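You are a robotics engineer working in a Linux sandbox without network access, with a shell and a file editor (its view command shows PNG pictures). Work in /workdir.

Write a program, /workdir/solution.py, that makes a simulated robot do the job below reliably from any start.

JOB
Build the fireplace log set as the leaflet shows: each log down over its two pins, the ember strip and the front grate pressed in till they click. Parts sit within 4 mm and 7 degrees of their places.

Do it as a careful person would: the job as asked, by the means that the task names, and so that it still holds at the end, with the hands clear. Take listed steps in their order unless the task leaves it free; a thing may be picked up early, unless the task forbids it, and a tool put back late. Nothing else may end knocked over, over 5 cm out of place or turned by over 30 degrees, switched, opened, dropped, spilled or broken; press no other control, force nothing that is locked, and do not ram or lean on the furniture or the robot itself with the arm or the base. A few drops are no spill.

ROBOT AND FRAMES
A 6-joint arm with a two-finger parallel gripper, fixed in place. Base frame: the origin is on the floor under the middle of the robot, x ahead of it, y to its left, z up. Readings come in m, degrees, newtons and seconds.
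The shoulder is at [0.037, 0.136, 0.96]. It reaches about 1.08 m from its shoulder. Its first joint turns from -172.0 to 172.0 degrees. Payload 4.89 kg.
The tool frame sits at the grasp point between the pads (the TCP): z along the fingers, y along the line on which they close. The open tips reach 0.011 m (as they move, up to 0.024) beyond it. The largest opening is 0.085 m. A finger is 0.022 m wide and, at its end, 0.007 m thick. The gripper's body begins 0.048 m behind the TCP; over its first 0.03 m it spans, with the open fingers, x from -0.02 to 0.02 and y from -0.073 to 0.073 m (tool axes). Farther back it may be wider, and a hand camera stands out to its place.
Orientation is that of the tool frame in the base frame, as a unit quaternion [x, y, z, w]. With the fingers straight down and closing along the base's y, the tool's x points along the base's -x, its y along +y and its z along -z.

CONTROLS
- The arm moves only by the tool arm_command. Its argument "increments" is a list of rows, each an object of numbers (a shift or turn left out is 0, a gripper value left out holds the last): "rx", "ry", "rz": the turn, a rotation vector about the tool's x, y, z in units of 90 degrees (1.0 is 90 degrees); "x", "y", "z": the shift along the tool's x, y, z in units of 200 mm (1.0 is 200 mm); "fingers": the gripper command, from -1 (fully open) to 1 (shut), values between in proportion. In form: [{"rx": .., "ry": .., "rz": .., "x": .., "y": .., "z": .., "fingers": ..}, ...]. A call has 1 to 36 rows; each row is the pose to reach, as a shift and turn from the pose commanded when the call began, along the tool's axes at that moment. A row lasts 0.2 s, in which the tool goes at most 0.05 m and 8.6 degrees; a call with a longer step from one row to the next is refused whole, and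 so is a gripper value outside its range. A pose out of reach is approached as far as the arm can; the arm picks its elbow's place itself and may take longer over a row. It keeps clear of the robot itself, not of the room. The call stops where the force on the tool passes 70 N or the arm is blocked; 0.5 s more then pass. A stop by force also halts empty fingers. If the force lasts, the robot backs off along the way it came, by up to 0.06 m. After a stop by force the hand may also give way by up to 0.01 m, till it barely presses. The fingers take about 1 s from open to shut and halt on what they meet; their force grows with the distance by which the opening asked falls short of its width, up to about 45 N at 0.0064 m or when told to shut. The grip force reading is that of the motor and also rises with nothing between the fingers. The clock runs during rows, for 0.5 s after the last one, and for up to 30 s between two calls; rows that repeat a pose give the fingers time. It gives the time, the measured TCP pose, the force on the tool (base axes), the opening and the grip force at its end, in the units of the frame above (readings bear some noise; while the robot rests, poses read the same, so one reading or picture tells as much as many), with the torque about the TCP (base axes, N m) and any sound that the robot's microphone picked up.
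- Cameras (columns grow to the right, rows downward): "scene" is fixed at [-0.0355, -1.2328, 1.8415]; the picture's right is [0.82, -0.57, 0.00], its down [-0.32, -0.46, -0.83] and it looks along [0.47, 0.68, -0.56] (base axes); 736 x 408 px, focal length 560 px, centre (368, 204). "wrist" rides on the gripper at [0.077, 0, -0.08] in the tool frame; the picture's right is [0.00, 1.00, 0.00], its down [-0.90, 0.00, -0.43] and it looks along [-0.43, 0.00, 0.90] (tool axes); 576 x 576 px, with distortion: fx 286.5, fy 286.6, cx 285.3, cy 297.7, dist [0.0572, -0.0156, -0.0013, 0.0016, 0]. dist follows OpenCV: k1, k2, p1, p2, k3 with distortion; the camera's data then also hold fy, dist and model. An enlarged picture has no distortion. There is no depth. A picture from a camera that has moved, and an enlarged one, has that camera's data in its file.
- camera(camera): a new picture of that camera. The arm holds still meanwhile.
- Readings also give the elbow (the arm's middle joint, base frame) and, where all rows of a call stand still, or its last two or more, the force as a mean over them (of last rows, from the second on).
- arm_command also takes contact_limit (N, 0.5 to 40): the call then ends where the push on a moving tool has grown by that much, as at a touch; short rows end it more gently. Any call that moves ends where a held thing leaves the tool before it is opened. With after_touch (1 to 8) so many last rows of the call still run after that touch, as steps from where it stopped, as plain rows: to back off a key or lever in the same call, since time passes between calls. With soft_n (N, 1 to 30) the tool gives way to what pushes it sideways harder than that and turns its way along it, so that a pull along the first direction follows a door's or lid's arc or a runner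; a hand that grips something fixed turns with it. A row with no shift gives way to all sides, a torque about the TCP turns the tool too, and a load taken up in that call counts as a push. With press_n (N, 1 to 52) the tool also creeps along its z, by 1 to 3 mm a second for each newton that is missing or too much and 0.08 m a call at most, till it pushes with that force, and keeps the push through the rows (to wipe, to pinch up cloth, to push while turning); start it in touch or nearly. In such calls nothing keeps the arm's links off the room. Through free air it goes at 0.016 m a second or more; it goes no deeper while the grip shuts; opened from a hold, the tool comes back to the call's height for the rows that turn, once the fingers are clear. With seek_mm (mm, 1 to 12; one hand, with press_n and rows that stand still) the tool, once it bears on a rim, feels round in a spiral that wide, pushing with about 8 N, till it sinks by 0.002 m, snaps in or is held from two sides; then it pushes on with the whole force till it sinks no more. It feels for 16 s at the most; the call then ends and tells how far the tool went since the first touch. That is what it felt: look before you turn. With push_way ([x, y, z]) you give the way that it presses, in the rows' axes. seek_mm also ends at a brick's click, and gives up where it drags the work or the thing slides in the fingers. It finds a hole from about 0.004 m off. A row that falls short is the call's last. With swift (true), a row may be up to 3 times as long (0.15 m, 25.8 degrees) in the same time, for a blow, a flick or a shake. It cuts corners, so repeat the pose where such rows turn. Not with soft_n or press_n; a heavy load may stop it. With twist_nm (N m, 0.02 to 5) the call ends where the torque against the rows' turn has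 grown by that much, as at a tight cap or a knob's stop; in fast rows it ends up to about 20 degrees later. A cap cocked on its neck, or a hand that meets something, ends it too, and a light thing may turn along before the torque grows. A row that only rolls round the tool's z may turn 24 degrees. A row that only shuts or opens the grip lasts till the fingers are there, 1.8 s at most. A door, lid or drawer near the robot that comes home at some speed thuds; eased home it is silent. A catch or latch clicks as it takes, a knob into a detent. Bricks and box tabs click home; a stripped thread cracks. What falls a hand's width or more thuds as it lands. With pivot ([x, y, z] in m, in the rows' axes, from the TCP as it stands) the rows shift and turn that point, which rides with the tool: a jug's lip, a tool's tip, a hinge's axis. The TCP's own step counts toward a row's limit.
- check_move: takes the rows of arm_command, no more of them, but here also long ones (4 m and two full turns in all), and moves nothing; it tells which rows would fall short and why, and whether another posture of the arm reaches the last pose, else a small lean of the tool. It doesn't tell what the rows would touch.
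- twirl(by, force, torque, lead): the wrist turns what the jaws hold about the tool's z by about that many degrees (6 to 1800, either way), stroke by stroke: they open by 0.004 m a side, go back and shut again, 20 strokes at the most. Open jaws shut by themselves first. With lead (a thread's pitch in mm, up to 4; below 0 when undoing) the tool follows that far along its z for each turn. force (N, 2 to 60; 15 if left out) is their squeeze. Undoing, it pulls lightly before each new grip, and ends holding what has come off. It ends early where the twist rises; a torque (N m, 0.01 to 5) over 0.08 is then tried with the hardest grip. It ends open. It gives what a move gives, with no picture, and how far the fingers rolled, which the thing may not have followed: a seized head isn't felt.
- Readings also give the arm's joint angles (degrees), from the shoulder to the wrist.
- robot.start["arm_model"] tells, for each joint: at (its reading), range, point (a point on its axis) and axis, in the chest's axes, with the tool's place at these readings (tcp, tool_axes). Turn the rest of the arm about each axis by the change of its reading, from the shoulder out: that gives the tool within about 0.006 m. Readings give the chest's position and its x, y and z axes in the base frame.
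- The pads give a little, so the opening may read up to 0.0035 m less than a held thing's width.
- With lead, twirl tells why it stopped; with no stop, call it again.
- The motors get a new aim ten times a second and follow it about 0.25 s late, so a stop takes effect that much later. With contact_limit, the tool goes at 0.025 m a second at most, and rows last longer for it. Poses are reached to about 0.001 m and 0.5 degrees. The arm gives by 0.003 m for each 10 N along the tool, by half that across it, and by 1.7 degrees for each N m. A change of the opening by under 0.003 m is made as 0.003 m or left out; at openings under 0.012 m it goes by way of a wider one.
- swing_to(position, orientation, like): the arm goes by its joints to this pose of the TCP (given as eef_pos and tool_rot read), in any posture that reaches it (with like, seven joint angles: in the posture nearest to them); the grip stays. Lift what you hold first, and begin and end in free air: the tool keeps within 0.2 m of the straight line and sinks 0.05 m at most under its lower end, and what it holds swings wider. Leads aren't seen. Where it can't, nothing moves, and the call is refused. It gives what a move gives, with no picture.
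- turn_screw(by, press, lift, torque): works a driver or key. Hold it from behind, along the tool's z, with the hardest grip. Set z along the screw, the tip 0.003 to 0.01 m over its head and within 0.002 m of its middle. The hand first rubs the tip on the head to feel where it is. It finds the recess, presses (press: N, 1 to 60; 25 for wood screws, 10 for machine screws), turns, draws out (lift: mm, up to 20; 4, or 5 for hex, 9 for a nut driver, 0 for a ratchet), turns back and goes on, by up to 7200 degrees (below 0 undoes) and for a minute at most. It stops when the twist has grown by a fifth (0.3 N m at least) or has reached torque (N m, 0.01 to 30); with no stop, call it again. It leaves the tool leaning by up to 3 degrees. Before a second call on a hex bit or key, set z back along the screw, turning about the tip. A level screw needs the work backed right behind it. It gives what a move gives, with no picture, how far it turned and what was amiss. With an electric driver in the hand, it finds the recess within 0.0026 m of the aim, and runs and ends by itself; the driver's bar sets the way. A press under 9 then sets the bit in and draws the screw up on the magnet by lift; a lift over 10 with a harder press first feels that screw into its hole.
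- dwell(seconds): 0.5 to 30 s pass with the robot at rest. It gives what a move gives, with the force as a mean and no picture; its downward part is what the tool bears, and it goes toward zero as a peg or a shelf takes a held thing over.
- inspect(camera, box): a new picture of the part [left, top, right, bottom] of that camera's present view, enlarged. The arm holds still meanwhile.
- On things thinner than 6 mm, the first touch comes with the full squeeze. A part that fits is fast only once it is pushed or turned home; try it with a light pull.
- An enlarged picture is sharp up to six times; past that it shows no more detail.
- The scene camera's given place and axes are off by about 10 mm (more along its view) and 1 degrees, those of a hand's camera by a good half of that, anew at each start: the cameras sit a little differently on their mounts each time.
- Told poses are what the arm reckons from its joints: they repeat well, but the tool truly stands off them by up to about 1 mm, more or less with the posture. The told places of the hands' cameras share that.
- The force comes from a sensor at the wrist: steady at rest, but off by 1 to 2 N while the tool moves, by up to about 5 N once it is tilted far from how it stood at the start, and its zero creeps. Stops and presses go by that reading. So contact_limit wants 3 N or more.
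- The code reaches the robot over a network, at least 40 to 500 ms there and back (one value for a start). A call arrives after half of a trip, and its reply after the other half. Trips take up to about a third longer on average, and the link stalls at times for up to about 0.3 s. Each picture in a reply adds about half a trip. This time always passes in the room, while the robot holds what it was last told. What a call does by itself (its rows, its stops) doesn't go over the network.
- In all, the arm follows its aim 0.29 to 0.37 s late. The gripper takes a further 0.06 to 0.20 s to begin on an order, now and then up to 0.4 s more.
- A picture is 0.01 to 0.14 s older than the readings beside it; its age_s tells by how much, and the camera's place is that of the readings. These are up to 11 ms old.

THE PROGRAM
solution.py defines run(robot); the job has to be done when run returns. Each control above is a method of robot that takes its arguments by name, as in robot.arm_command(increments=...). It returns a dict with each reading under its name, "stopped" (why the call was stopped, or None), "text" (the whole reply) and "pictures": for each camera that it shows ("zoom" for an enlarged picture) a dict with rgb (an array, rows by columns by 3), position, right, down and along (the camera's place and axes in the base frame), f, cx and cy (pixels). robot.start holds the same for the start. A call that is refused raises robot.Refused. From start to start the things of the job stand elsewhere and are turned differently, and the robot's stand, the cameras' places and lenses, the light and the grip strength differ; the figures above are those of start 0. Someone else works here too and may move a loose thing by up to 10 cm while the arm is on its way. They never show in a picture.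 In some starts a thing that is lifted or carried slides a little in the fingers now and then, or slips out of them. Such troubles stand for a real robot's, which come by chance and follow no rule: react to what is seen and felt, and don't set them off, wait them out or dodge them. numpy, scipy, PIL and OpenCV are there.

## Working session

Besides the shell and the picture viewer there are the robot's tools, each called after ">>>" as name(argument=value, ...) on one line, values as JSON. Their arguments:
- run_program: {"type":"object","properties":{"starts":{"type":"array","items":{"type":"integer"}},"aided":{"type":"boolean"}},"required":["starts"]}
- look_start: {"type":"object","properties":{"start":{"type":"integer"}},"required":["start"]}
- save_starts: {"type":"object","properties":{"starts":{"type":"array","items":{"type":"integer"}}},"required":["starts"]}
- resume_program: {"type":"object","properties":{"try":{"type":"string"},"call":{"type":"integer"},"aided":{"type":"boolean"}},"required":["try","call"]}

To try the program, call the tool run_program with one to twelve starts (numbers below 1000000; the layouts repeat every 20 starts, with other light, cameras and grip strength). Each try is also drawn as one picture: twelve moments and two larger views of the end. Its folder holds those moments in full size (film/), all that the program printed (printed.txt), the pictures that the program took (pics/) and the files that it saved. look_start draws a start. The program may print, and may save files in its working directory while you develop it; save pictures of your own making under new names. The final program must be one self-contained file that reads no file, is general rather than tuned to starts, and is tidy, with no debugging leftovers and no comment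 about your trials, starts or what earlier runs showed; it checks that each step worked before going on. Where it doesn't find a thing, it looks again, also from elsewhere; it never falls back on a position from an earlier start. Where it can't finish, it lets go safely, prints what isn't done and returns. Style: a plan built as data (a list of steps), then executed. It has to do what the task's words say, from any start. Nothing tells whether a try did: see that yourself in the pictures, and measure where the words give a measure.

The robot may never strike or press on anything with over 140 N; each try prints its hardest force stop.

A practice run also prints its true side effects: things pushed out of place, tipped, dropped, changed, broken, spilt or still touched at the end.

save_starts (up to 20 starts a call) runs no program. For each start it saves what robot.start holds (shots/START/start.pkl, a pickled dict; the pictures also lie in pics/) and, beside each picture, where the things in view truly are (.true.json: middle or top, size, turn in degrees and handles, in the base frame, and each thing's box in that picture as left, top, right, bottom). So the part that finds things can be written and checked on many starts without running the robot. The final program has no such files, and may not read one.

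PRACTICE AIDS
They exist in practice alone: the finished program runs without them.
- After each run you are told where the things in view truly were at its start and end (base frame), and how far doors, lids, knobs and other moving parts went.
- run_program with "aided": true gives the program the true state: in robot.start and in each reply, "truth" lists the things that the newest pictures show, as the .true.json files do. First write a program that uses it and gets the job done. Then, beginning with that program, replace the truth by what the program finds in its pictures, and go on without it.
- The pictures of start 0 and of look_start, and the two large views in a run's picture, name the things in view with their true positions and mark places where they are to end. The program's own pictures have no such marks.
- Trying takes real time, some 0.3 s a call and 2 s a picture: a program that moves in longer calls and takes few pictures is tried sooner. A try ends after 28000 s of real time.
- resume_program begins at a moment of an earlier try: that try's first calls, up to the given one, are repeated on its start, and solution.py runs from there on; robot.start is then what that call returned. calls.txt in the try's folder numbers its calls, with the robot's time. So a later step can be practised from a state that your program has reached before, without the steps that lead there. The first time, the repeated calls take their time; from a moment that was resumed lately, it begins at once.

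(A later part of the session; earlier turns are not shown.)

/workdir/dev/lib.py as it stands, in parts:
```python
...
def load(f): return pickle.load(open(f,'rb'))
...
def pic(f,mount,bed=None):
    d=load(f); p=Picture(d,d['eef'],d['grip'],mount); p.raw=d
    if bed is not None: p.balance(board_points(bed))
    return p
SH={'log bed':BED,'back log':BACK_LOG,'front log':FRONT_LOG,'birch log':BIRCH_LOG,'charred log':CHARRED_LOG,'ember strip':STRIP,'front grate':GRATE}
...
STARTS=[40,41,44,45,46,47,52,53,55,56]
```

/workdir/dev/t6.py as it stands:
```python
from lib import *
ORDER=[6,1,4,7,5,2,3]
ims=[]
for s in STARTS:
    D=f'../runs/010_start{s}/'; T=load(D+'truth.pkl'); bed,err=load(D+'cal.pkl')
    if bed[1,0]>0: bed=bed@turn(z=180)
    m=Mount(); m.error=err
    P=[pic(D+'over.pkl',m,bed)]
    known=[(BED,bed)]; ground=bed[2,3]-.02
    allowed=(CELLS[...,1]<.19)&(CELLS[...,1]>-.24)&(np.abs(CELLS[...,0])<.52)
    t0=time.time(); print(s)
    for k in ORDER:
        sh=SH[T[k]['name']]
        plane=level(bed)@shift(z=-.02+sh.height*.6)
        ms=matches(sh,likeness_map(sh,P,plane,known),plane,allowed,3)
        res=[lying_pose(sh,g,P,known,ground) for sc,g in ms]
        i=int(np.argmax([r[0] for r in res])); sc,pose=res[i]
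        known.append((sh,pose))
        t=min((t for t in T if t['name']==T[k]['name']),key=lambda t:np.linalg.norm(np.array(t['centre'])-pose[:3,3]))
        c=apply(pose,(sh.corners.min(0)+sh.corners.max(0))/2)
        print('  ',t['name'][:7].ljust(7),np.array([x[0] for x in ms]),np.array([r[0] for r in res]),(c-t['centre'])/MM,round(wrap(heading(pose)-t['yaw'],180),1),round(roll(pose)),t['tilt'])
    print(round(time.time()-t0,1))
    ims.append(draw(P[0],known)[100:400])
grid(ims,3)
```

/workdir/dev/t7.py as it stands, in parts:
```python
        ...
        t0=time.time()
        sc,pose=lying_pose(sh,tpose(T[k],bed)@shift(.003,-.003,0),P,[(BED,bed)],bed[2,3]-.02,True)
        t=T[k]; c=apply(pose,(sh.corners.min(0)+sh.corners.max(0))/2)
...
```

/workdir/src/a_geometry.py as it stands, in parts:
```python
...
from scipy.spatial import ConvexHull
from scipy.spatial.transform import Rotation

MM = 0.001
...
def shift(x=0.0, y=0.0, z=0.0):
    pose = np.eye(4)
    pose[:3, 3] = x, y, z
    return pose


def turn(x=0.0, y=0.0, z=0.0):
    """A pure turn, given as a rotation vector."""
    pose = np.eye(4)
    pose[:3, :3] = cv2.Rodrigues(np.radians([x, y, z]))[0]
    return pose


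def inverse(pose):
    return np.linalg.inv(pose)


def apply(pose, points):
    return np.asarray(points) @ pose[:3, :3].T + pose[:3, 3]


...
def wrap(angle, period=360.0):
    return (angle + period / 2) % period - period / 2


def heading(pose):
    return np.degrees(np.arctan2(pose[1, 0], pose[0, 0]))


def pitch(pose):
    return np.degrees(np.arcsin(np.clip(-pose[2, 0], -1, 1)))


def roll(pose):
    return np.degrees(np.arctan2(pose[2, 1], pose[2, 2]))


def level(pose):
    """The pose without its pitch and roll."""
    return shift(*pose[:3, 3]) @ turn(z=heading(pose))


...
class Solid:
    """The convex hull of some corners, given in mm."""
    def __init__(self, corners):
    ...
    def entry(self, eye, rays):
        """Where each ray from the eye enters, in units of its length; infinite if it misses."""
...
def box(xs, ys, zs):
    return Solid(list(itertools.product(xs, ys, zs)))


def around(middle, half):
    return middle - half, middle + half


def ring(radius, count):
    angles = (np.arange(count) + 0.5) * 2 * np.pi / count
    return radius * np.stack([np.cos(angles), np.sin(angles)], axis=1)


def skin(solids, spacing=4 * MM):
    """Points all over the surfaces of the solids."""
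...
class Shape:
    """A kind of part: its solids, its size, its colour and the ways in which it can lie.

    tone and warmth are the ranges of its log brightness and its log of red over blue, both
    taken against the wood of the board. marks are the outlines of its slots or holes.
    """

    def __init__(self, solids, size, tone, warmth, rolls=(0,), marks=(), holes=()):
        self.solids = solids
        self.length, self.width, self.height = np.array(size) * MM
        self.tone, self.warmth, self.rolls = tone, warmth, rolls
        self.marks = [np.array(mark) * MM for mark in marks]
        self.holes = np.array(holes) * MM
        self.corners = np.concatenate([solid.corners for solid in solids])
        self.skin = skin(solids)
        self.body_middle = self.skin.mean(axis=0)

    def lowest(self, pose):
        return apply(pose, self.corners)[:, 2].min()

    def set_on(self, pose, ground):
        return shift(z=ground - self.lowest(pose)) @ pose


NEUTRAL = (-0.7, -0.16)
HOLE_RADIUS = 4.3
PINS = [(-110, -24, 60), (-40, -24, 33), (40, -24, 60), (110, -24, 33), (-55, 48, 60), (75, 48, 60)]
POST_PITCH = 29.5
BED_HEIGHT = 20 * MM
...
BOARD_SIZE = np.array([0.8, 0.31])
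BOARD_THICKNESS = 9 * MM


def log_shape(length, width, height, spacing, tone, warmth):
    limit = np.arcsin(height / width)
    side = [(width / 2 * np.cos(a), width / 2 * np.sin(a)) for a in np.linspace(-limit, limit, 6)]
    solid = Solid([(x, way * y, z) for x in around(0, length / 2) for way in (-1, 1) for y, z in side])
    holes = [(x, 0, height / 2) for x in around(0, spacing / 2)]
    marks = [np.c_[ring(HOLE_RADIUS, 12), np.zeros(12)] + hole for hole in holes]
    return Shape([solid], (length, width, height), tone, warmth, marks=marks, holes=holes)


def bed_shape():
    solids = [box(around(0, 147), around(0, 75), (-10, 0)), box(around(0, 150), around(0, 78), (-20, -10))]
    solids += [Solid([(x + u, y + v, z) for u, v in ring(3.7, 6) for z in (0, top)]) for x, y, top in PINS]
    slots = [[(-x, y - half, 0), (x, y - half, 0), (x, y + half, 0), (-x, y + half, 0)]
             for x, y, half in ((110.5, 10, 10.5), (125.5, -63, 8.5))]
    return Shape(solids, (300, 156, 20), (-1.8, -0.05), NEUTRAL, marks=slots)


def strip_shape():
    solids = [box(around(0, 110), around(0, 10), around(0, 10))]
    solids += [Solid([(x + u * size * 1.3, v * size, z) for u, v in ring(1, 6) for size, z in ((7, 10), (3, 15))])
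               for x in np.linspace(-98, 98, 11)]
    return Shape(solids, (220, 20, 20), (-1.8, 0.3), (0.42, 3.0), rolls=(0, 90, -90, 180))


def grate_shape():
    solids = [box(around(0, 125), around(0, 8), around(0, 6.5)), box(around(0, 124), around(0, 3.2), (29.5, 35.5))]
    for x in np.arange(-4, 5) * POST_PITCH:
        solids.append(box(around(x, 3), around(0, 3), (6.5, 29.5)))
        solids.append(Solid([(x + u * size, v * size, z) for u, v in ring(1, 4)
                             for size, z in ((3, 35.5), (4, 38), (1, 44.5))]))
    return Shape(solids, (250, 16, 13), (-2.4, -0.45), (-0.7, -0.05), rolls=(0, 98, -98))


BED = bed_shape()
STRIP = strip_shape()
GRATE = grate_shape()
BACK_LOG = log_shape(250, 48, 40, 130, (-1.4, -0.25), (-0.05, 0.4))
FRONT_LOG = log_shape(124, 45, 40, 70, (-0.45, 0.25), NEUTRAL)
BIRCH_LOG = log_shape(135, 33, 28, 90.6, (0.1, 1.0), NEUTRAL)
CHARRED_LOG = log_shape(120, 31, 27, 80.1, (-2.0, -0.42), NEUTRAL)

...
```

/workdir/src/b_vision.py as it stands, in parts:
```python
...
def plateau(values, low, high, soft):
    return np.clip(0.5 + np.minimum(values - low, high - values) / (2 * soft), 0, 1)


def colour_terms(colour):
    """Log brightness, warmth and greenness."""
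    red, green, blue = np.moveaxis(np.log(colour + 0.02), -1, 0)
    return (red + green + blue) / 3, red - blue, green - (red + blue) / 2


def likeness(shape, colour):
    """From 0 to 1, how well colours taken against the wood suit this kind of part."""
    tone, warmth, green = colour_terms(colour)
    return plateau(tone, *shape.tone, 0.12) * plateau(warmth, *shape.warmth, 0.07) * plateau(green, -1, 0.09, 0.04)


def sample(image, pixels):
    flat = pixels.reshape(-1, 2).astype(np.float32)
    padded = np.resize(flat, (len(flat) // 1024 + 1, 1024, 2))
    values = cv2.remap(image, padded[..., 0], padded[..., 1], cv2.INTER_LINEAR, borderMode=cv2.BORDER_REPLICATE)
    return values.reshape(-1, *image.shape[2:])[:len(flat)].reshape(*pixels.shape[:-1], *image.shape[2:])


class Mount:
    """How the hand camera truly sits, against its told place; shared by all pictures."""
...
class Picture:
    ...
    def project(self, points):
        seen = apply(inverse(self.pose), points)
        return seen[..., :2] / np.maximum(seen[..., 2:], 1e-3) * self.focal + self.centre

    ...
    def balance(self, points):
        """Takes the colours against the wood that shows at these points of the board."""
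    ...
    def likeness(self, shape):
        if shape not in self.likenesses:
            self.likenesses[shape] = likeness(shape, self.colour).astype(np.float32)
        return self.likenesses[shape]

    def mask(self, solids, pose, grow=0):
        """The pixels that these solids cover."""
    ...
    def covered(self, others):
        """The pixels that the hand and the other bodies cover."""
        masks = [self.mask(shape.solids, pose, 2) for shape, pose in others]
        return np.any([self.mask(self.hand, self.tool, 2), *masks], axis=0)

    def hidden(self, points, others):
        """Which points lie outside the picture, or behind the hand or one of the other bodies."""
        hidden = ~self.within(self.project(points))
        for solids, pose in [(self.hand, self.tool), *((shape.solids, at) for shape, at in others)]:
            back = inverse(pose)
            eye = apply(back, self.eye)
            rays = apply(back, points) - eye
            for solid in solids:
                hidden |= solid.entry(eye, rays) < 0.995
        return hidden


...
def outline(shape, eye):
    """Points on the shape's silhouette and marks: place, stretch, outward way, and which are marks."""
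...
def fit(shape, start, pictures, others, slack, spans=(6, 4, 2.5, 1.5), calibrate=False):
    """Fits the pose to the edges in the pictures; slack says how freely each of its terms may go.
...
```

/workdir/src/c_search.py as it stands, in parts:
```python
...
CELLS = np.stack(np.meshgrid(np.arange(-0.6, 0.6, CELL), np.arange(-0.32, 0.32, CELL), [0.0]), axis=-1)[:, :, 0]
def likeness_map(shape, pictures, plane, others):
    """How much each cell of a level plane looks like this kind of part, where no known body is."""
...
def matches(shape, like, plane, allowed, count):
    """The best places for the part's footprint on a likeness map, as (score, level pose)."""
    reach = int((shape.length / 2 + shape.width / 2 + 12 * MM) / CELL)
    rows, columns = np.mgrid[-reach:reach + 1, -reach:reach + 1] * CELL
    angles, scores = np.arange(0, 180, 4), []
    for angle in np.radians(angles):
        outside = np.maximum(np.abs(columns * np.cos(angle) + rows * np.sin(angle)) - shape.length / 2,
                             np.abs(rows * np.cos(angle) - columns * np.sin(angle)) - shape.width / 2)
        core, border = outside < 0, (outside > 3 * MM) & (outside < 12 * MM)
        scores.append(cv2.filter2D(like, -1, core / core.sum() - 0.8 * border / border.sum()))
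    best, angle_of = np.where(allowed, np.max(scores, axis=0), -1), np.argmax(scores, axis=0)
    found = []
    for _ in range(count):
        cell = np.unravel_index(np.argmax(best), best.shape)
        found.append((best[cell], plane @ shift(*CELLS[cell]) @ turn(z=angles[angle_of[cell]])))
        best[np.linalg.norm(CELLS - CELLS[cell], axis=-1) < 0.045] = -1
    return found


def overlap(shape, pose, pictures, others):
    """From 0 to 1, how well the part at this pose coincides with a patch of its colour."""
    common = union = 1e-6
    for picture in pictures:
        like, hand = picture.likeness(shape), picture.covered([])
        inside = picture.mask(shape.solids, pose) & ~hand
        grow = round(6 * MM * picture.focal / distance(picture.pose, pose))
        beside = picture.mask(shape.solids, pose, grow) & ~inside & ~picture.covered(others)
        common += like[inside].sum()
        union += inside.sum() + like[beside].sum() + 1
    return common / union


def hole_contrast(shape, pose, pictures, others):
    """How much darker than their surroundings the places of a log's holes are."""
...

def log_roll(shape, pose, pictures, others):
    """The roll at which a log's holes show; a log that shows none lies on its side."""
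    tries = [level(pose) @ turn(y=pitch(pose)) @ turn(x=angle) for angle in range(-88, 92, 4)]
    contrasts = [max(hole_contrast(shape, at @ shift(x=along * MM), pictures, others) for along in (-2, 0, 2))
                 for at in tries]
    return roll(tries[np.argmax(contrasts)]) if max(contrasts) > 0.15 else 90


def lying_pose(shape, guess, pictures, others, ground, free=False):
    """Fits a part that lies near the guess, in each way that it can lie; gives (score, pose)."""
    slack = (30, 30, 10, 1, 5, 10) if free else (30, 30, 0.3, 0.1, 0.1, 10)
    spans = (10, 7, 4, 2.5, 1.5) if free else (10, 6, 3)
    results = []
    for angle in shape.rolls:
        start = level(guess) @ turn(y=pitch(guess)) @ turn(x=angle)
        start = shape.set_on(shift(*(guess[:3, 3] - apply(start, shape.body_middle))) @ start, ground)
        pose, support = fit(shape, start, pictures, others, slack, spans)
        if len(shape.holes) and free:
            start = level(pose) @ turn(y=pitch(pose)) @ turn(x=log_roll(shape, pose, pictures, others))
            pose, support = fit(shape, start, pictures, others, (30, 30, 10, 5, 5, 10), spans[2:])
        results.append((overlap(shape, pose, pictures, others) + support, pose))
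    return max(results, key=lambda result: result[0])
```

```bash
cd /workdir && python3 - <<'E'
p='/workdir/src/a_geometry.py'; s=open(p).read()
a=s.index('def strip_shape'); b=s.index('BED = bed_shape')
s=s[:a]+'''def strip_shape():
    bar, lumps = box(around(0, 110), around(0, 10), around(0, 10)), box(around(0, 106), around(0, 6), (10, 14))
    return Shape([bar], (220, 20, 20), (-1.8, 0.3), (0.42, 3.0), lumps=[lumps])


def grate_shape():
    solids = [box(around(0, 125), around(0, 7.9), around(0, 7.75)), box(around(0, 125), around(0, 3), (28.25, 32.75))]
    for x in np.arange(-4, 5) * POST_PITCH:
        solids.append(box(around(x, 3), around(0, 2.75), (7.75, 28.25)))
        solids.append(Solid([(x + u * size, v * size, z) for u, v in ring(1, 6)
                             for size, z in ((3, 32.75), (3.5, 35.5), (1, 43))]))
    return Shape(solids, (250, 16, 15.5), (-2.4, -0.55), (-0.7, -0.05), rolls=(0, 98, -98))


'''+s[b:]
s=s.replace("POST_PITCH = 29.5","POST_PITCH = 29.75")
s=s.replace("marks=(), holes=()):","marks=(), holes=(), lumps=()):")
s=s.replace("        self.solids = solids\n","        self.solids, self.bulk = solids, [*solids, *lumps]\n")
s=s.replace("self.skin = skin(solids)\n        self.body_middle = self.skin.mean(axis=0)\n","self.skin = skin(self.bulk)\n        self.middle = skin(solids).mean(axis=0)\n")
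s=s.replace("marks are the outlines of its slots or holes.","marks are the outlines of its slots or holes, and lumps\n    are solids with no definite outline.")
s=s.replace("130, (-1.4, -0.25), (-0.05, 0.4))","130, (-1.4, -0.12), (-0.07, 0.4))")
s=s.replace("70, (-0.45, 0.25), NEUTRAL)","70, (-0.55, 0.15), NEUTRAL)")
s=s.replace("90.6, (0.1, 1.0), NEUTRAL)","90.6, (0.08, 1.0), NEUTRAL)")
s=s.replace("80.1, (-2.0, -0.42), NEUTRAL)","80.1, (-2.0, -0.55), NEUTRAL)")
open(p,'w').write(s)
p='/workdir/src/b_vision.py'; s=open(p).read()
s=s.replace("plateau(green, -1, 0.09, 0.04)","plateau(green, -1, -0.015, 0.03)")
s=s.replace("masks = [self.mask(shape.solids, pose, 2)","masks = [self.mask(shape.bulk, pose, 2)")
s=s.replace("*((shape.solids, at) for shape, at in others)]","*((shape.bulk, at) for shape, at in others)]")
open(p,'w').write(s)
p='/workdir/src/c_search.py'; s=open(p).read()
s=s[:s.index('def lying_pose')]
s=s.replace('''        best[np.linalg.norm(CELLS - CELLS[cell], axis=-1) < 0.045] = -1
''','''        offsets = np.abs(apply(inverse(found[-1][1]) @ plane, CELLS))
        best[(offsets[..., 0] < 0.65 * shape.length) & (offsets[..., 1] < shape.width / 2 + 0.015)] = -1
''')
s=s.replace('''        inside = picture.mask(shape.solids, pose) & ~hand
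''','''        inside = picture.mask(shape.solids, pose) & ~hand
''').replace("~inside & ~picture.covered(others)","~picture.mask(shape.bulk, pose) & ~picture.covered(others)")
a=s.index('def log_roll')
s=s[:a]+'''def rolled(pose, angle):
    return level(pose) @ turn(y=pitch(pose)) @ turn(x=angle)


def log_roll(shape, pose, pictures, others):
    """The roll at which a log's holes show; a log that shows none lies on its side."""
    angles = np.arange(-88, 92, 4)
    contrasts = [max(hole_contrast(shape, rolled(pose, angle) @ shift(x=along * MM), pictures, others)
                     for along in (-2, 0, 2)) for angle in angles]
    return angles[np.argmax(contrasts)] if max(contrasts) > 0.3 else 90


def lump_share(pose, pictures):
    """How much of the strip's colour stands out beyond the face that this pose has on top."""
    points = np.linspace((-0.1, 0, 0.0125), (0.1, 0, 0.0125), 60)
    shares = [0.0]
    for picture in pictures:
        eye = apply(inverse(pose), picture.eye)
        clear = np.isinf(STRIP.solids[0].entry(eye, points - (0, 0, 1.3 * MM) - eye))
        clear &= ~picture.hidden(apply(pose, points), [])
        if clear.sum() > 20:
            shares.append(sample(picture.likeness(STRIP), picture.project(apply(pose, points[clear]))).mean())
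    return max(shares)


def strip_roll(pose, pictures):
    """The roll at which the strip's lumps show; lumps that don't stand out to a side are on top."""
    base = wrap(roll(pose), 90)
    share, angle = max((lump_share(rolled(pose, base + way), pictures), base + way) for way in (-90, 90))
    return angle if share > 0.25 else base


def lying_pose(shape, guess, pictures, others, ground=None):
    """Fits a part near the guess, in each way that it can lie: flat on the ground, or else freely.

    Gives a score from 0 to 2 and the pose.
    """
    slack = (30, 30, 15, 5, 10, 10) if ground is None else (30, 30, 0.2, 0.05, 0.05, 10)
    results = []
    for angle in shape.rolls:
        start = rolled(guess, angle)
        start = shift(*(guess[:3, 3] - apply(start, shape.middle))) @ start
        pose, support = fit(shape, start if ground is None else shape.set_on(start, ground),
                            pictures, others, slack, (10, 7, 4, 2.5, 1.5))
        if shape is STRIP:
            pose = rolled(pose, strip_roll(pose, pictures))
        if len(shape.holes):
            start = rolled(pose, log_roll(shape, pose, pictures, others))
            pose, support = fit(shape, start if ground is None else shape.set_on(start, ground),
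                                pictures, others, (30, 30, max(slack[2], 0.5), 5, slack[4], 10), (4, 2.5, 1.5))
        results.append((overlap(shape, pose, pictures, others) + support, pose))
    return max(results, key=lambda result: result[0])
'''
open(p,'w').write(s)
E
cd dev && sed -i 's/,bed\[2,3\]-.02,True)/,bed[2,3]-.02)/' t7.py && python3 t7.py | grep -E "ember|front g|^4[04]|^55" | cut -c1-110; python3 t6.py | cut -c1-100 | grep -E "^[0-9]|birch|ember|back|front g"
```

```text
40 back lo 0.88 0.66 [ 0.68  0.42 -0.32] 0.5 0.0 0.8 0 0.96 0.3
40 front l 0.8 0.83 [ 0.18 -0.23 -0.27] 0.3 -0.0 -0.5 0 1.75 0.3
40 front l 0.75 0.83 [ 0.43 -0.59 -0.51] 0.3 -0.0 -0.0 0 1.74 0.3
40 birch l 0.7 0.78 [-0.15 -0.69 -0.12] 0.3 0.0 -0.2 0 1.59 0.3
40 charred 0.91 0.86 [ 0.09  0.03 -1.1 ] 0.2 0.0 -0.4 0 1.33 0.3
40 ember s 0.78 0.74 [ 0.13 -0.07 -3.29] 0.4 -0.0 0.0 0  0.1
40 front g 0.87 0.7 [ 0.14 -0.73 -0.93] 0.3 -0.0 -0.0 0  0.4
41 ember s 0.89 0.82 [ 1.12  0.02 -2.79] -0.5 -0.0 0.0 0  0.1
41 front g 0.9 0.88 [ 1.56  0.28 -0.42] -0.6 -0.0 -0.0 0  0.4
44 back lo 0.91 0.57 [0.53 1.2  1.05] 0.5 0.0 0.8 0 0.87 0.3
44 front l 0.68 0.73 [-0.18  0.42  0.93] 0.4 0.0 0.3 0 1.67 0.3
44 front l 0.67 0.68 [-0.38  0.27  0.94] 0.4 0.0 0.3 0 1.68 0.3
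44 birch l 0.7 0.78 [0.11 0.72 1.22] 0.3 0.0 1.0 0 1.56 0.3
44 charred 0.91 0.84 [ 0.45 -0.08  0.8 ] 0.5 0.0 -0.5 0 1.13 0.3
44 ember s 0.68 0.95 [ 0.08  0.01 -2.05] 0.4 -0.0 0.0 0  0.1
44 front g 0.8 0.5 [ 0.17 -0.01  1.4 ] 0.3 0.0 98.0 98  0.4
45 ember s 0.9 0.77 [-0.51  0.48 -3.  ] -0.4 0.0 0.0 0  0.1
45 front g 0.83 0.71 [-0.03 -0.3   0.41] 0.0 -0.0 98.0 98  0.4
46 ember s 0.88 0.73 [ 0.13 -0.7  -2.69] 0.0 -0.0 0.0 0  0.1
46 front g 0.88 0.77 [ 0.92 -0.81 -0.31] 0.1 0.0 0.0 0  0.4
47 ember s 0.77 0.74 [ 0.05 -0.2  -2.94] -0.4 0.0 0.0 0  0.1
47 front g 0.81 0.6 [ 0.01 -0.28  0.46] -0.3 -0.0 98.0 98  0.4
52 ember s 0.81 0.84 [ 2.26 -1.66  0.15] -0.4 -0.0 90.0 90  0.1
52 front g 0.87 0.72 [ 0.08 -0.9  -0.46] -0.3 -0.0 -0.0 0  0.4
53 ember s 0.69 0.81 [ 2.86 -0.27 -1.16] 0.3 -0.0 90.0 90  0.1
53 front g 0.85 0.66 [ 0.4   0.31 -1.77] 0.2 -0.0 0.0 0  0.4
55 back lo 0.89 0.59 [-0.62  0.94 -0.21] 0.6 0.0 1.3 0 0.91 0.3
55 front l 0.83 0.82 [-0.35  0.3  -0.19] 0.5 0.0 0.4 0 1.52 0.3
55 front l 0.81 0.81 [-0.51 -0.71 -0.19] 0.5 0.0 -0.1 0 1.49 0.3
55 birch l 0.68 0.79 [-0.5   0.03 -0.22] 0.5 0.0 0.2 0 1.41 0.3
55 charred 0.93 0.88 [-0.15 -0.59 -0.6 ] 0.6 0.0 -0.0 0 0.95 0.3
55 ember s 0.68 0.83 [ 2.58  0.67 -0.36] 0.3 -0.0 90.0 90  0.1
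55 front g 0.8 0.6 [0.11 0.6  0.13] 0.3 -0.0 98.0 98  0.4
56 ember s 0.9 0.85 [-0.35  0.36 -3.7 ] 0.2 0.0 0.0 0  0.1
56 front g 0.92 0.84 [ 0.02 -0.34 -1.33] 0.3 -0.0 0.0 0  0.4
ember strip
front grate
40
   ember s [0.98 0.31 0.31] [1.6  0.5  0.58] [ 1.2   0.26 -3.31] 0.4 0 0
   back lo [0.8  0.27 0.26] [1.17 0.49 0.41] [ 1.02  0.33 -0.3 ] 0.5 0 0
   birch l [0.76 0.59 0.32] [1.17 1.19 0.54] [-263.78  496.21    1.85] 87.7 90 0
   front g [0.73 0.33 0.29] [1.03 0.61 0.42] [ 0.95 -1.3  -0.93] 0.3 0 0
7.3
41
   ember s [0.99 0.31 0.3 ] [1.45 0.52 0.52] [ 2.21  0.6  -2.79] -0.5 0 0
   back lo [0.78 0.24 0.23] [1.27 0.37 0.41] [ 1.36 -0.29  0.21] -0.4 0 0
   birch l [0.71 0.51 0.31] [1.13 0.77 0.64] [ 1.89 -0.36  0.21] -0.6 1 0
   front g [0.8  0.41 0.37] [1.11 0.71 0.54] [ 1.54 -0.84 -0.41] -0.6 0 0
7.3
44
   ember s [0.97 0.32 0.3 ] [1.65 0.64 0.63] [-0.12 -0.06 -2.04] 0.4 0 0
   back lo [0.84 0.33 0.26] [1.21 0.78 0.4 ] [-0.19  1.05  0.96] 0.3 0 0
   birch l [0.82 0.27 0.25] [1.22 0.41 0.08] [-0.34  0.35  0.96] 0.4 1 0
   front g [0.59 0.33 0.29] [0.72 0.46 0.38] [13.96 15.18 20.34] 1.5 0 98
7.3
45
   ember s [0.99 0.32 0.3 ] [1.33 0.49 0.49] [ 0.85  1.38 -3.  ] -0.3 0 0
   back lo [0.62 0.25 0.24] [1.09 0.8  0.37] [-0.56  1.99  3.54] -2.4 90 0
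   birch l [0.68 0.26 0.26] [1.   0.17 0.17] [ 0.75  0.98 -0.  ] 0.2 0 0
   front g [0.76 0.39 0.33] [1.   0.66 0.6 ] [-0.08  2.59  0.45] 1.1 98 98
7.0
46
   ember s [0.99 0.31 0.31] [1.56 0.55 0.6 ] [ 1.14  0.48 -2.7 ] 0.1 0 0
   back lo [0.81 0.31 0.26] [1.25 0.82 0.44] [0.05 0.34 1.18] 0.1 3 0
   birch l [0.78 0.44 0.35] [1.12 0.51 0.63] [ 1.19 -0.08  0.3 ] -0.2 1 0
   front g [0.87 0.33 0.33] [0.85 0.71 0.43] [ 1.62 -0.53 -0.32] -0.0 0 0
6.9
47
   ember s [0.98 0.31 0.31] [1.72 0.65 0.61] [ 0.33 -0.71 -2.97] -0.4 0 0
   back lo [0.81 0.24 0.24] [1.4  0.6  0.48] [ 1.24 -0.62  0.04] -0.4 0 0
   birch l [0.71 0.55 0.47] [1.14 0.91 0.88] [ 0.8  -0.13  0.03] -0.2 1 0
   front g [0.4  0.33 0.32] [0.93 0.54 0.51] [-1.03  1.87  0.48] -1.8 98 98
6.7
52
   ember s [0.85 0.27 0.25] [1.43 0.52 0.59] [ 2.66 -1.62  0.17] -0.4 0 90
   back lo [0.77 0.25 0.25] [1.31 0.81 0.39] [0.49 0.52 0.17] -0.6 0 0
   birch l [0.77 0.37 0.25] [1.15 0.78 0.44] [0.17 0.39 0.17] -0.1 1 0
   front g [0.84 0.33 0.33] [0.88 0.43 0.6 ] [ 0.41 -0.44 -0.46] -0.4 0 0
6.4
53
   ember s [0.77 0.26 0.22] [1.36 0.59 0.53] [ 3.25  1.34 -1.15] 0.4 90 90
   back lo [0.81 0.25 0.25] [1.23 0.52 0.52] [ 0.49  0.8  -0.27] 0.2 3 0
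   birch l [0.75 0.27 0.24] [1.18 0.1  0.06] [ 0.11  0.04 -1.14] 0.0 1 0
   front g [0.81 0.33 0.29] [0.88 0.4  0.36] [-0.14  0.1  -1.77] 0.2 0 0
6.6
55
   ember s [0.65 0.22 0.21] [1.14 0.46 0.34] [ 2.09  2.55 -0.34] 0.2 90 90
   back lo [0.82 0.26 0.24] [1.   0.52 0.42] [-1.75  1.67  3.2 ] -1.0 90 0
   birch l [0.72 0.27 0.25] [1.13 0.08 0.09] [-0.4   1.55 -0.34] 0.3 1 0
   front g [0.81 0.48 0.33] [1.   0.68 0.41] [0.7  2.52 0.11] 0.2 -98 98
6.4
56
   ember s [0.98 0.31 0.31] [1.71 0.66 0.55] [ 0.3   1.27 -3.69] 0.3 0 0
   back lo [0.62 0.25 0.25] [1.17 0.85 0.45] [ 2.5  -1.28  2.85] -0.5 90 0
   birch l [0.81 0.23 0.23] [1.23 0.38 0.16] [ 0.35  0.07 -0.69] 0.1 1 0
   front g [0.77 0.42 0.32] [1.21 0.72 0.58] [ 0.13  0.03 -1.31] 0.3 0 0
6.5
```

```bash
cd /workdir && ls runs; for d in runs/006_start2 runs/007_start* ; do echo $d; done; sed -n '/^def run/,$p' runs/006_start2/solution.py | cut -c1-200; grep -n -i -E "snap|press" runs/00[5-9]*/printed.txt | cut -c1-330 | head -30
```

```text
002_start1
003_start2
004_start2
005_start15
005_start2
006_start2
007_start2
008_start15
009_start20
009_start21
009_start23
009_start28
009_start29
009_start30
009_start37
009_start38
010_start40
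010_start41
010_start44
010_start45
010_start46
010_start47
010_start52
010_start53
010_start55
010_start56
runs/006_start2
runs/007_start2
def run(robot):
    a = Arm(robot)
    T = robot.start['truth']
    b = np.array([0.7742,-0.0525,0.77]); by=-88.0
    def B(x,y,z=0): return b + rz(by) @ np.array([x,y,z])/1000
    a.go([a.p[0], a.p[1], 1.0])
    def do(name, k, w, tipz, dest, dyaw, seat, press):
        t = [t for t in T if t['name']==name][k]
        c = np.array(t['centre']); yaw = (t['yaw']+135)%180-135
        R = rz(yaw) @ DOWN
        z = 0.75+tipz+reach(w)
        a.go([c[0],c[1],0.92], R, grip=fing(w+0.025))
        tag=name.replace(' ','')+str(k)
        a.go([c[0],c[1],z], R); a.say('down')
        a.grip(1); a.say('grip')
        a.go([c[0],c[1],0.92], R); a.say('up')
        R = rz(by+dyaw) @ DOWN
        a.go([dest[0],dest[1],0.92], R)
        zz = max(z+0.083, 0) if 'log' in name else z+0.026
        if name=='front grate': zz=z+0.026
        a.go([dest[0],dest[1],zz], R)
        a.fine([dest[0],dest[1],zz], R, 'fine')
        a.shot(tag+'hand'); print(tr(a,name))
        a.go([dest[0],dest[1],z+seat-0.003], R, contact_limit=8, step=0.004); a.say(f'insert {z+seat:.4f}')
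        a.shot(tag+'in'); print(tr(a,name))
        if press:
            a.last = robot.arm_command(increments=[dict(z=0.0)]*12, press_n=15, seek_mm=3); a.say('seek')
            a.last = robot.arm_command(increments=[dict(z=0.0)]*10, press_n=45); a.say('press')
        a.grip(fing(w+0.01)); a.say('open')
        a.go(a.p+[0,0,0.1], R)
        a.shot(tag+'after'); print(tr(a,name))
    do('ember strip',0,0.02,0.013,B(0,10),0,0.008,True)
    do('back log',0,0.048,0.016,B(10,48),0,0.02,False)
    do('front log',0,0.045,0.016,B(-75,-24),0,0.02,False)
    do('front log',1,0.045,0.016,B(75,-24),0,0.02,False)
    do('birch log',0,0.033,0.006,B(-82.5,12),52.6,0.06,False)
    do('charred log',0,0.031,0.006,B(57.5,12),64.1,0.06,False)
    do('front grate',0,0.006,0.028,B(0,-63),0,0.008,True)
runs/006_start2/printed.txt:11:press 39.6 [0.7837, -0.0511, 0.7943] -89.4 [0.4 0.1] F [-0.1, 0.2, 4.0] T [-0.05, 0.01, 0.24] w 0.0204 39.6 ['mean force: [5.05, 0.44, 28.9]', 'heard: snap', 'stops so far: 1, the hardest at 71 N', 'stopped in row 7: the force on the tool passed its limit at 71 N (the readings are from after the st
runs/006_start2/printed.txt:79:press 205.4 [0.7109, -0.0548, 0.7985] -88.1 [ 0.2 -0.1] F [-9.3, 3.4, 42.5] T [-0.06, 0.54, 0.0] w 0.0063 39.3 ['mean force: [-5.25, 1.47, 28.43]', 'heard: snap', 'stops so far: 1, the hardest at 71 N']
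```

```bash
cd /workdir && sed -n '/^def run/,$p' runs/007_start2/solution.py | cut -c1-200; cut -c1-420 runs/007_start2/printed.txt | tail -25; sed -n '/^def run/,$p' runs/009_start20/solution.py | cut -c1-200
```

```text
def run(robot):
    a = Arm(robot)
    b = np.array([0.7742,-0.0525,0.77]); by=-88.0
    def B(x,y,z=0): return b + rz(by) @ np.array([x,y,z])/1000
    p0=a.p
    def rel(): return np.round(rz(-by)@(a.p-p0)*1000,1), np.round(split(a.R)[0]-by,2), np.round(split(a.R)[1][:2],1)
    for d in [0,0,0,.0003,.0003,.0003,.0003,-.0003,-.0003,-.0003,-.0003,0,0]:
        a.last = robot.arm_command(increments=[dict(y=d/.2)]*3); print('y',d,rel())
    for d in [.15,.15,.15,-.15,-.15,-.15]:
        a.last = robot.arm_command(increments=[dict(rz=d/90)]*3); print('rz',d,rel())
    z=0.7868
    for dx,dy,dyaw in [(0,1,0),(0,-1,0),(0,2,0),(0,-2,0),(0,3,0),(1,0,0),(-1,0,0),(2,0,0),(-2,0,0),(3,0,0),(-3,0,0),(0,0,1),(0,0,-1),(0,0,2)]:
        d=B(dx,10+dy); R=rz(by+dyaw)@DOWN
        a.go([d[0],d[1],z+0.024],R); s=rel()
        a.go([d[0],d[1],z+0.009], R, contact_limit=8, step=0.003)
        print((dx,dy,dyaw), s, '->', rel(), 'foot', round((a.p[2]-z-.02)*1000,1), a.last['contact_force'], a.last['torque'])
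        a.go(a.p+[0,0,.012])
y -0.0003 (array([0.1, 1.5, 0.3]), np.float64(0.11), array([0., 0.]))
y -0.0003 (array([0.1, 1.5, 0.3]), np.float64(0.11), array([0., 0.]))
y -0.0003 (array([-0.3,  0.1,  0.4]), np.float64(0.11), array([0., 0.]))
y 0 (array([-0.3,  0.1,  0.4]), np.float64(0.11), array([0., 0.]))
y 0 (array([-0.3,  0.1,  0.4]), np.float64(0.11), array([0., 0.]))
rz 0.15 (array([-0.3,  0.1,  0.4]), np.float64(0.11), array([0., 0.]))
rz 0.15 (array([-0.3,  0.1,  0.4]), np.float64(0.11), array([0., 0.]))
rz 0.15 (array([-0.3,  0.1,  0.2]), np.float64(-0.38), array([0., 0.]))
rz -0.15 (array([-0.3,  0.1,  0.3]), np.float64(-0.38), array([0., 0.]))
rz -0.15 (array([-0.3,  0.2,  0.1]), np.float64(0.11), array([0., 0.]))
rz -0.15 (array([-0.3,  0.2,  0.1]), np.float64(0.11), array([0., 0.]))
(0, 1, 0) (array([-0.9,  0.8, -1.4]), np.float64(0.11), array([0., 0.])) -> (array([  0.2,  -0.2, -13.9]), np.float64(0.11), array([ 0.5, -0. ])) foot -8.0 [-1.1, 0.7, 1.0] [-0.07, -0.08, 0.0]
(0, -1, 0) (array([-0.1, -1.1, -2.4]), np.float64(0.11), array([-0. , -0.3])) -> (array([ -0.5,  -0.7, -13.9]), np.float64(-0.06), array([0.4, 0.1])) foot -8.0 [1.0, -0.6, 5.1] [-0.13, -0.25, 0.02]
(0, 2, 0) (array([-0.3,  1.3, -2.2]), np.float64(-0.06), array([ 0.2, -0.2])) -> (array([-0.2,  1.9, -6.1]), np.float64(-0.06), array([ 0.2, -0. ])) foot -0.2 [-0.2, -0.2, 0.2] [0.05, -0.03, -0.01]
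(0, -2, 0) (array([ 0. , -1.7, -2.7]), np.float64(-0.06), array([-0.2,  0.3])) -> (array([ -0.4,  -1.3, -14.1]), np.float64(-0.06), array([ 0.3, -0. ])) foot -8.2 [3.8, 0.7, 3.4] [-0.22, -0.16, -0.01]
(0, 3, 0) (array([-0.5,  2.4, -1.8]), np.float64(0.11), array([ 0.3, -0.2])) -> (array([-0.6,  2.9, -6.5]), np.float64(0.11), array([ 0.3, -0.2])) foot -0.6 [-0.4, 0.5, 0.1] [-0.04, -0.06, 0.02]
(1, 0, 0) (array([ 0.5, -0.2, -2.6]), np.float64(-0.38), array([-0.4, -0.1])) -> (array([  0.3,  -0.3, -13.6]), np.float64(0.11), array([0. , 0.2])) foot -7.7 [-0.6, 1.4, 0.3] [-0.05, 0.01, 0.01]
(-1, 0, 0) (array([-1.4,  0.1, -1.8]), np.float64(0.11), array([0. , 0.2])) -> (array([ -0.6,  -0.1, -13.9]), np.float64(0.11), array([ 0.2, -0. ])) foot -8.0 [0.0, -1.2, 6.3] [-0.1, 0.04, 0.0]
(2, 0, 0) (array([ 1. , -0.5, -1.3]), np.float64(-0.38), array([ 0.3, -0.2])) -> (array([  0.2,   0.1, -10.6]), np.float64(0.11), array([ 0.1, -0.7])) foot -4.7 [-0.1, 0.0, -0.2] [0.04, -0.03, 0.0]
(-2, 0, 0) (array([-2.4, -0.5, -1.7]), np.float64(0.11), array([ 0.1, -0.1])) -> (array([ -0.7,  -0.4, -14.2]), np.float64(0.11), array([-0. , -0.2])) foot -8.3 [0.2, -0.6, 1.0] [-0.04, 0.19, 0.01]
(3, 0, 0) (array([ 2.8, -0.2, -1.7]), np.float64(0.11), array([ 0.1, -0.1])) -> (array([  2.1,  -0.1, -11. ]), np.float64(0.11), array([-0.1, -0.9])) foot -5.1 [-0.1, 0.4, 0.4] [0.01, 0.05, 0.07]
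(-3, 0, 0) (array([-3.7,  0.2, -1.7]), np.float64(0.11), array([-0. , -0.2])) -> (array([ -2.5,  -0.1, -11.1]), np.float64(-0.06), array([-0.1,  0.9])) foot -5.2 [-0.4, -0.1, 0.3] [0.09, -0.03, 0.03]
(0, 0, 1) (array([-0.3, -0.2, -2.6]), np.float64(1.0), array([-0.1,  0.2])) -> (array([-0.3,  0.4, -6.6]), np.float64(0.92), array([ 0.1, -0.8])) foot -0.7 [0.1, 0.1, 0.7] [-0.19, -0.02, 0.02]
(0, 0, -1) (array([-1.3,  0. , -1.9]), np.float64(-0.87), array([-0.3,  0. ])) -> (array([-0.1, -0.4, -6.8]), np.float64(-1.03), array([-0. , -0.6])) foot -0.9 [0.0, 0.0, 0.5] [0.02, 0.0, 0.02]
(0, 0, 2) (array([-0. , -0.3, -2.3]), np.float64(2.3), array([-0.3, -0.1])) -> (array([-0.6,  0.9, -6.5]), np.float64(1.81), array([ 0.2, -0.3])) foot -0.6 [0.3, 0.2, 1.0] [-0.18, -0.03, 0.03]
def run(robot):
    a = Arm(robot)
    T = robot.start['truth']
    bt=[t for t in T if t['name']=='log bed'][0]
    b = np.array(bt['centre'])-[0,0,.02]; by=bt['yaw']
    known={}
    names=['log bed','ember strip','back log','front log','birch log','charred log','front grate']
    def truth():
        nonlocal T
        T2=robot.camera(camera="scene")["truth"]
        for t in T2:
            if t['name'] in names:
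                old=[o for o in T if o['name']==t['name']]
                if old and min(np.linalg.norm(np.array(o['centre'])-t['centre']) for o in old)>.004 and t['name']!=cur: print('   MOVED',t['name'],[(o['centre'],o['yaw'],o['tilt']) for o in old],'->',
        T=T2+[t for t in T if t['name'] not in [u['name'] for u in T2]]
        return T
    def B(x,y,z=0): return b + rz(by) @ np.array([x,y,z])/1000
    a.go([a.p[0], a.p[1], 1.0])
    def near(name,p):
        l=[t for t in T if t['name']==name]
        return min(l,key=lambda t:np.linalg.norm(np.array(t['centre'])-p))
    cur=None
    def do(name, k, w, tipz, dest, dyaw):
        nonlocal cur
        cur=None
        l=[t for t in T if t['name']==name]
        if len(l)<=k: return
        t = l[k]
        if t['tilt']>10: return
        c = np.array(t['centre']); yaw = (t['yaw']+135)%180-135
        if np.hypot(c[0]-.06,c[1])>.915: return
        R = rz(yaw) @ DOWN
        z = 0.75+tipz+reach(w)
        a.go([c[0],c[1],0.92], R, grip=fing(w+0.025))
        truth(); t=near(name,c); c = np.array(t['centre']); yaw = (t['yaw']+135)%180-135; R = rz(yaw) @ DOWN
        a.go([c[0],c[1],0.92], R)
        a.go([c[0],c[1],z], R)
        a.grip(1); w0=a.last['grip_width']
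        rel0=a.R.T@(c-a.p); cur=name
        def check(tag):
            t=near(name,a.p) if truth() else None
            rel=a.R.T@(np.array(t['centre'])-a.p)-rel0
            dy=(t['yaw']-split(a.R)[0]+90)%180-90
            if np.abs(rel).max()>.0025 or t['tilt']>1 or abs(dy)>1.5 or abs(a.last['grip_width']-w0)>.001:
                print('   SLIP',name,tag,np.round(rel*1000,1),dy,t); a.say('      '); a.shot(f'slip_{name[:5].strip()}{k}_{tag}')
            return np.abs(rel).max()<.04
        a.go([c[0],c[1],0.92], R)
        if not check('lift'): a.grip(-1); return
        a.go([dest[0],dest[1],0.92], rz(by+dyaw) @ DOWN)
        if not check('carry'): a.grip(-1); return
        a.go([c[0],c[1],0.92], R)
        if not check('back'): a.grip(-1); return
        a.go([c[0],c[1],z+.015], R)
        a.go([c[0],c[1],z], R, contact_limit=6)
        a.grip(fing(w+0.025)); a.go([c[0],c[1],0.92], R); truth()
    do('ember strip',0,0.02,0.010,B(0,10),0)
    do('back log',0,0.048,0.016,B(10,48),0)
    do('front log',0,0.045,0.016,B(-75,-24),0)
    do('front log',1,0.045,0.016,B(75,-24),0)
    do('birch log',0,0.033,0.006,B(-82.5,12),52.6)
    do('charred log',0,0.031,0.006,B(57.5,12),64.1)
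    do('front grate',0,0.006,0.028,B(0,-63),0)
```

```bash
cd /workdir && python3 - <<'E'
p='/workdir/src/a_geometry.py'; s=open(p).read()
s=s.replace("        self.middle = skin(solids).mean(axis=0)\n","")
s=s.replace("def __init__(self, solids, size, tone, warmth, rolls","def __init__(self, solids, size, colour, rolls")
s=s.replace("self.tone, self.warmth, self.rolls = tone, warmth, rolls","self.colour, self.rolls = colour, rolls")
s=s.replace('''    tone and warmth are the ranges of its log brightness and its log of red over blue, both
    taken against the wood of the board. marks are the outlines of its slots or holes, and lumps
    are solids with no definite outline.''','''    colour holds the ranges of its tone, warmth and greenness, taken against the wood of the board.
    marks are the outlines of its slots or holes, and lumps are solids with no definite outline.''')
s=s.replace("NEUTRAL = (-0.7, -0.16)\n",'''ORANGE = (-1.8, 0.3), (0.42, 3.0), (-1, 0.12)
BROWN = (-1.4, -0.12), (-0.07, 0.4), (-1, -0.015)
WHITE = (0.08, 1.0), (-0.7, -0.16), (-1, 0.09)
LIGHT_GREY = (-0.55, 0.15), (-0.7, -0.16), (-1, 0.09)
GREY = (-1.8, -0.05), (-0.7, -0.16), (-1, 0.09)
BLACK = (-2.4, -0.55), (-0.7, -0.1), (-1, 0.09)

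''')
s=s.replace("spacing, tone, warmth):","spacing, colour):").replace("(length, width, height), tone, warmth,","(length, width, height), colour,")
s=s.replace("(-1.8, -0.05), NEUTRAL,","GREY,").replace("(-1.8, 0.3), (0.42, 3.0), lumps","ORANGE, lumps").replace("(-2.4, -0.55), (-0.7, -0.05), rolls","BLACK, rolls")
s=s.replace("130, (-1.4, -0.12), (-0.07, 0.4))","130, BROWN)").replace("70, (-0.55, 0.15), NEUTRAL)","70, LIGHT_GREY)").replace("90.6, (0.08, 1.0), NEUTRAL)","90.6, WHITE)").replace("80.1, (-2.0, -0.55), NEUTRAL)","80.1, BLACK)")
s=s.replace("BOARD_THICKNESS = 9 * MM\n","BOARD_THICKNESS = 9 * MM\nBOARD_POINTS = np.mgrid[-0.39:0.39:0.008, -0.15:0.15:0.008, 0:1].reshape(3, -1).T - (0, 0, BED_HEIGHT)\n")
open(p,'w').write(s)
p='/workdir/src/b_vision.py'; s=open(p).read()
a=s.index("    tone, warmth, green = colour_terms(colour)\n    return plateau"); b=s.index("def sample")
s=s[:a]+'''    return np.prod([plateau(term, *span, soft)
                    for term, span, soft in zip(colour_terms(colour), shape.colour, (0.12, 0.07, 0.03))], axis=0)


'''+s[b:]
open(p,'w').write(s)
p='/workdir/src/c_search.py'; s=open(p).read()
s=s.replace("        start = shift(*(guess[:3, 3] - apply(start, shape.middle))) @ start\n","")
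s+='''

def find_bed(picture, spot):
    """The bed's pose, searched for around a spot at about table height; None if it isn't seen."""
    results = [(0.0, None)]
    for rise in (-0.04, 0, 0.04):
        plane = spot @ shift(z=rise)
        like = likeness_map(BED, [picture], plane, [])
        for (_, guess), flip in itertools.product(matches(BED, like, plane, True, 2), (0, 180)):
            pose, support = fit(BED, guess @ turn(z=flip), [picture], [], (30, 30, 30, 0.05, 0.05, 10), (14, 10, 7, 4, 3))
            results.append((support + overlap(BED, pose, [picture], []), pose))
    score, pose = max(results, key=lambda result: result[0])
    return pose if score > 1.0 else None


def spine(shape, pose):
    return apply(pose, np.linspace((-shape.length / 2, 0, 0), (shape.length / 2, 0, 0), 25))


def find_parts(shapes, pictures, known, board):
    """One loose part for each of the shapes, as far as they show on the board: (shape, pose)."""
    allowed = (np.abs(CELLS[..., 0]) < 0.53) & (CELLS[..., 1] > -0.26) & (CELLS[..., 1] < 0.19)
    options, missing, guesses = [], list(shapes), []
    for shape in dict.fromkeys(shapes):
        plane = board @ shift(z=0.55 * shape.height)
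        like = likeness_map(shape, pictures, plane, known)
        options += [(score, shape, pose) for score, pose in matches(shape, like, plane, allowed, 4)]
    for score, shape, guess in sorted(options, key=lambda option: -option[0]):
        taken = any((cdist(spine(shape, guess), spine(*other)).min(axis=1) < 0.015).mean() > 0.3 for other in guesses)
        if score > 0.35 and shape in missing and not taken:
            missing.remove(shape)
            guesses.append((shape, guess))
    return [(shape, lying_pose(shape, guess, pictures, known + without(guesses, guess), board[2, 3])[1])
            for shape, guess in guesses]


def without(bodies, pose):
    return [body for body in bodies if body[1] is not pose]
'''
open(p,'w').write(s)
p='/workdir/src/a_geometry.py'; s=open(p).read()
s=s.replace("from scipy.spatial.transform","from scipy.spatial.distance import cdist\nfrom scipy.spatial.transform")
open(p,'w').write(s)
E
cat > dev/t10.py <<'E'
from lib import *
for s in STARTS:
    D=f'../runs/010_start{s}/'; T=load(D+'truth.pkl'); bed,err=load(D+'cal.pkl')
    m=Mount(); p=pic(D+'over.pkl',m); spot=shift(.8,-.1,.77)@turn(z=-90)
    p.balance(apply(spot,BOARD_POINTS)); t0=time.time()
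    g=find_bed(p,spot); t1=time.time()-t0
    e=inverse(bed)@g; print(s,e[:3,3]/MM,round(heading(e),1),round(t1,1),round(fit(BED,g,[p],[],(1,1,1,.05,.05,1),(3,))[1],2),round(overlap(BED,g,[p],[]),2),end=' ')
    P=[pic(D+f'bed{k}.pkl',m,g) for k in range(6)]
    b,sup=fit(BED,g,P,[],(30,30,30,.2,.2,5),spans=(24,18,14,10,7,4,2.5,1.5,1.2),calibrate=True)
    e=inverse(bed)@b; print('->',round(sup,2),e[:3,3]/MM,round(heading(e),2))
    p=pic(D+'over.pkl',m,b)
    for sh,pose in find_parts([STRIP,BACK_LOG,FRONT_LOG,FRONT_LOG,BIRCH_LOG,CHARRED_LOG,GRATE],[p],[(BED,b)],level(b)@shift(z=-.02)):
        t=min((t for t in T[1:8] if SH[t['name']] is sh),key=lambda t:np.linalg.norm(np.array(t['centre'])-pose[:3,3]))
        c=apply(pose,(sh.corners.min(0)+sh.corners.max(0))/2)
        if np.abs(c-t['centre']).max()>.004 or abs(abs(roll(pose))-t['tilt'])>10: print('    ',t['name'],(c-t['centre'])/MM,round(roll(pose)),t['tilt'])
E
cd dev; python3 t10.py
```

```text
40 [ 1.65  7.06 10.38] -0.1 2.0 0.72 0.94 -> 0.85 [ 0.   -0.    0.03] -0.0
41 [-0.25 -4.92  0.72] 0.3 1.9 0.71 0.96 -> 0.88 [ 0.   -0.   -0.03] -0.01
44 [4.96 3.67 0.39] 0.2 2.0 0.74 0.94 -> 0.79 [ 0.   -0.   -0.05] 0.01
45 [-4.26  5.83  0.18] 0.0 1.9 0.72 0.96 -> 0.89 [ 0.   -0.   -0.03] -0.01
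     back log [-0.36  2.    3.51] 90 0
46 [-2.64 -4.41  9.  ] -0.1 2.0 0.73 0.95 -> 0.84 [-0.   -0.01  0.01] 0.01
47 [ 6.43 -1.15  6.83] 0.3 2.1 0.7 0.97 -> 0.83 [-0.    0.01  0.01] 0.0
52 [ -0.65   1.02 -10.46] -0.7 2.0 0.75 0.95 -> 0.87 [-0.01 -0.    0.01] 0.01
     ember strip [ 2.57 -1.78  0.18] 0 90
53 [-7.25  8.44 -6.  ] 0.2 2.0 0.75 0.96 -> 0.8 [-0.01 -0.   -0.07] 0.0
55 [-2.08 -9.28 10.56] -0.2 2.1 0.7 0.95 -> 0.81 [-0.02 -0.01 -0.  ] 0.01
     back log [-1.81  1.74  3.2 ] 90 0
56 [-2.76  1.04  8.02] 0.2 1.9 0.83 0.97 -> 0.88 [-0.01 -0.    0.01] 0.01
     back log [ 2.27 -1.12  2.86] 90 0
```

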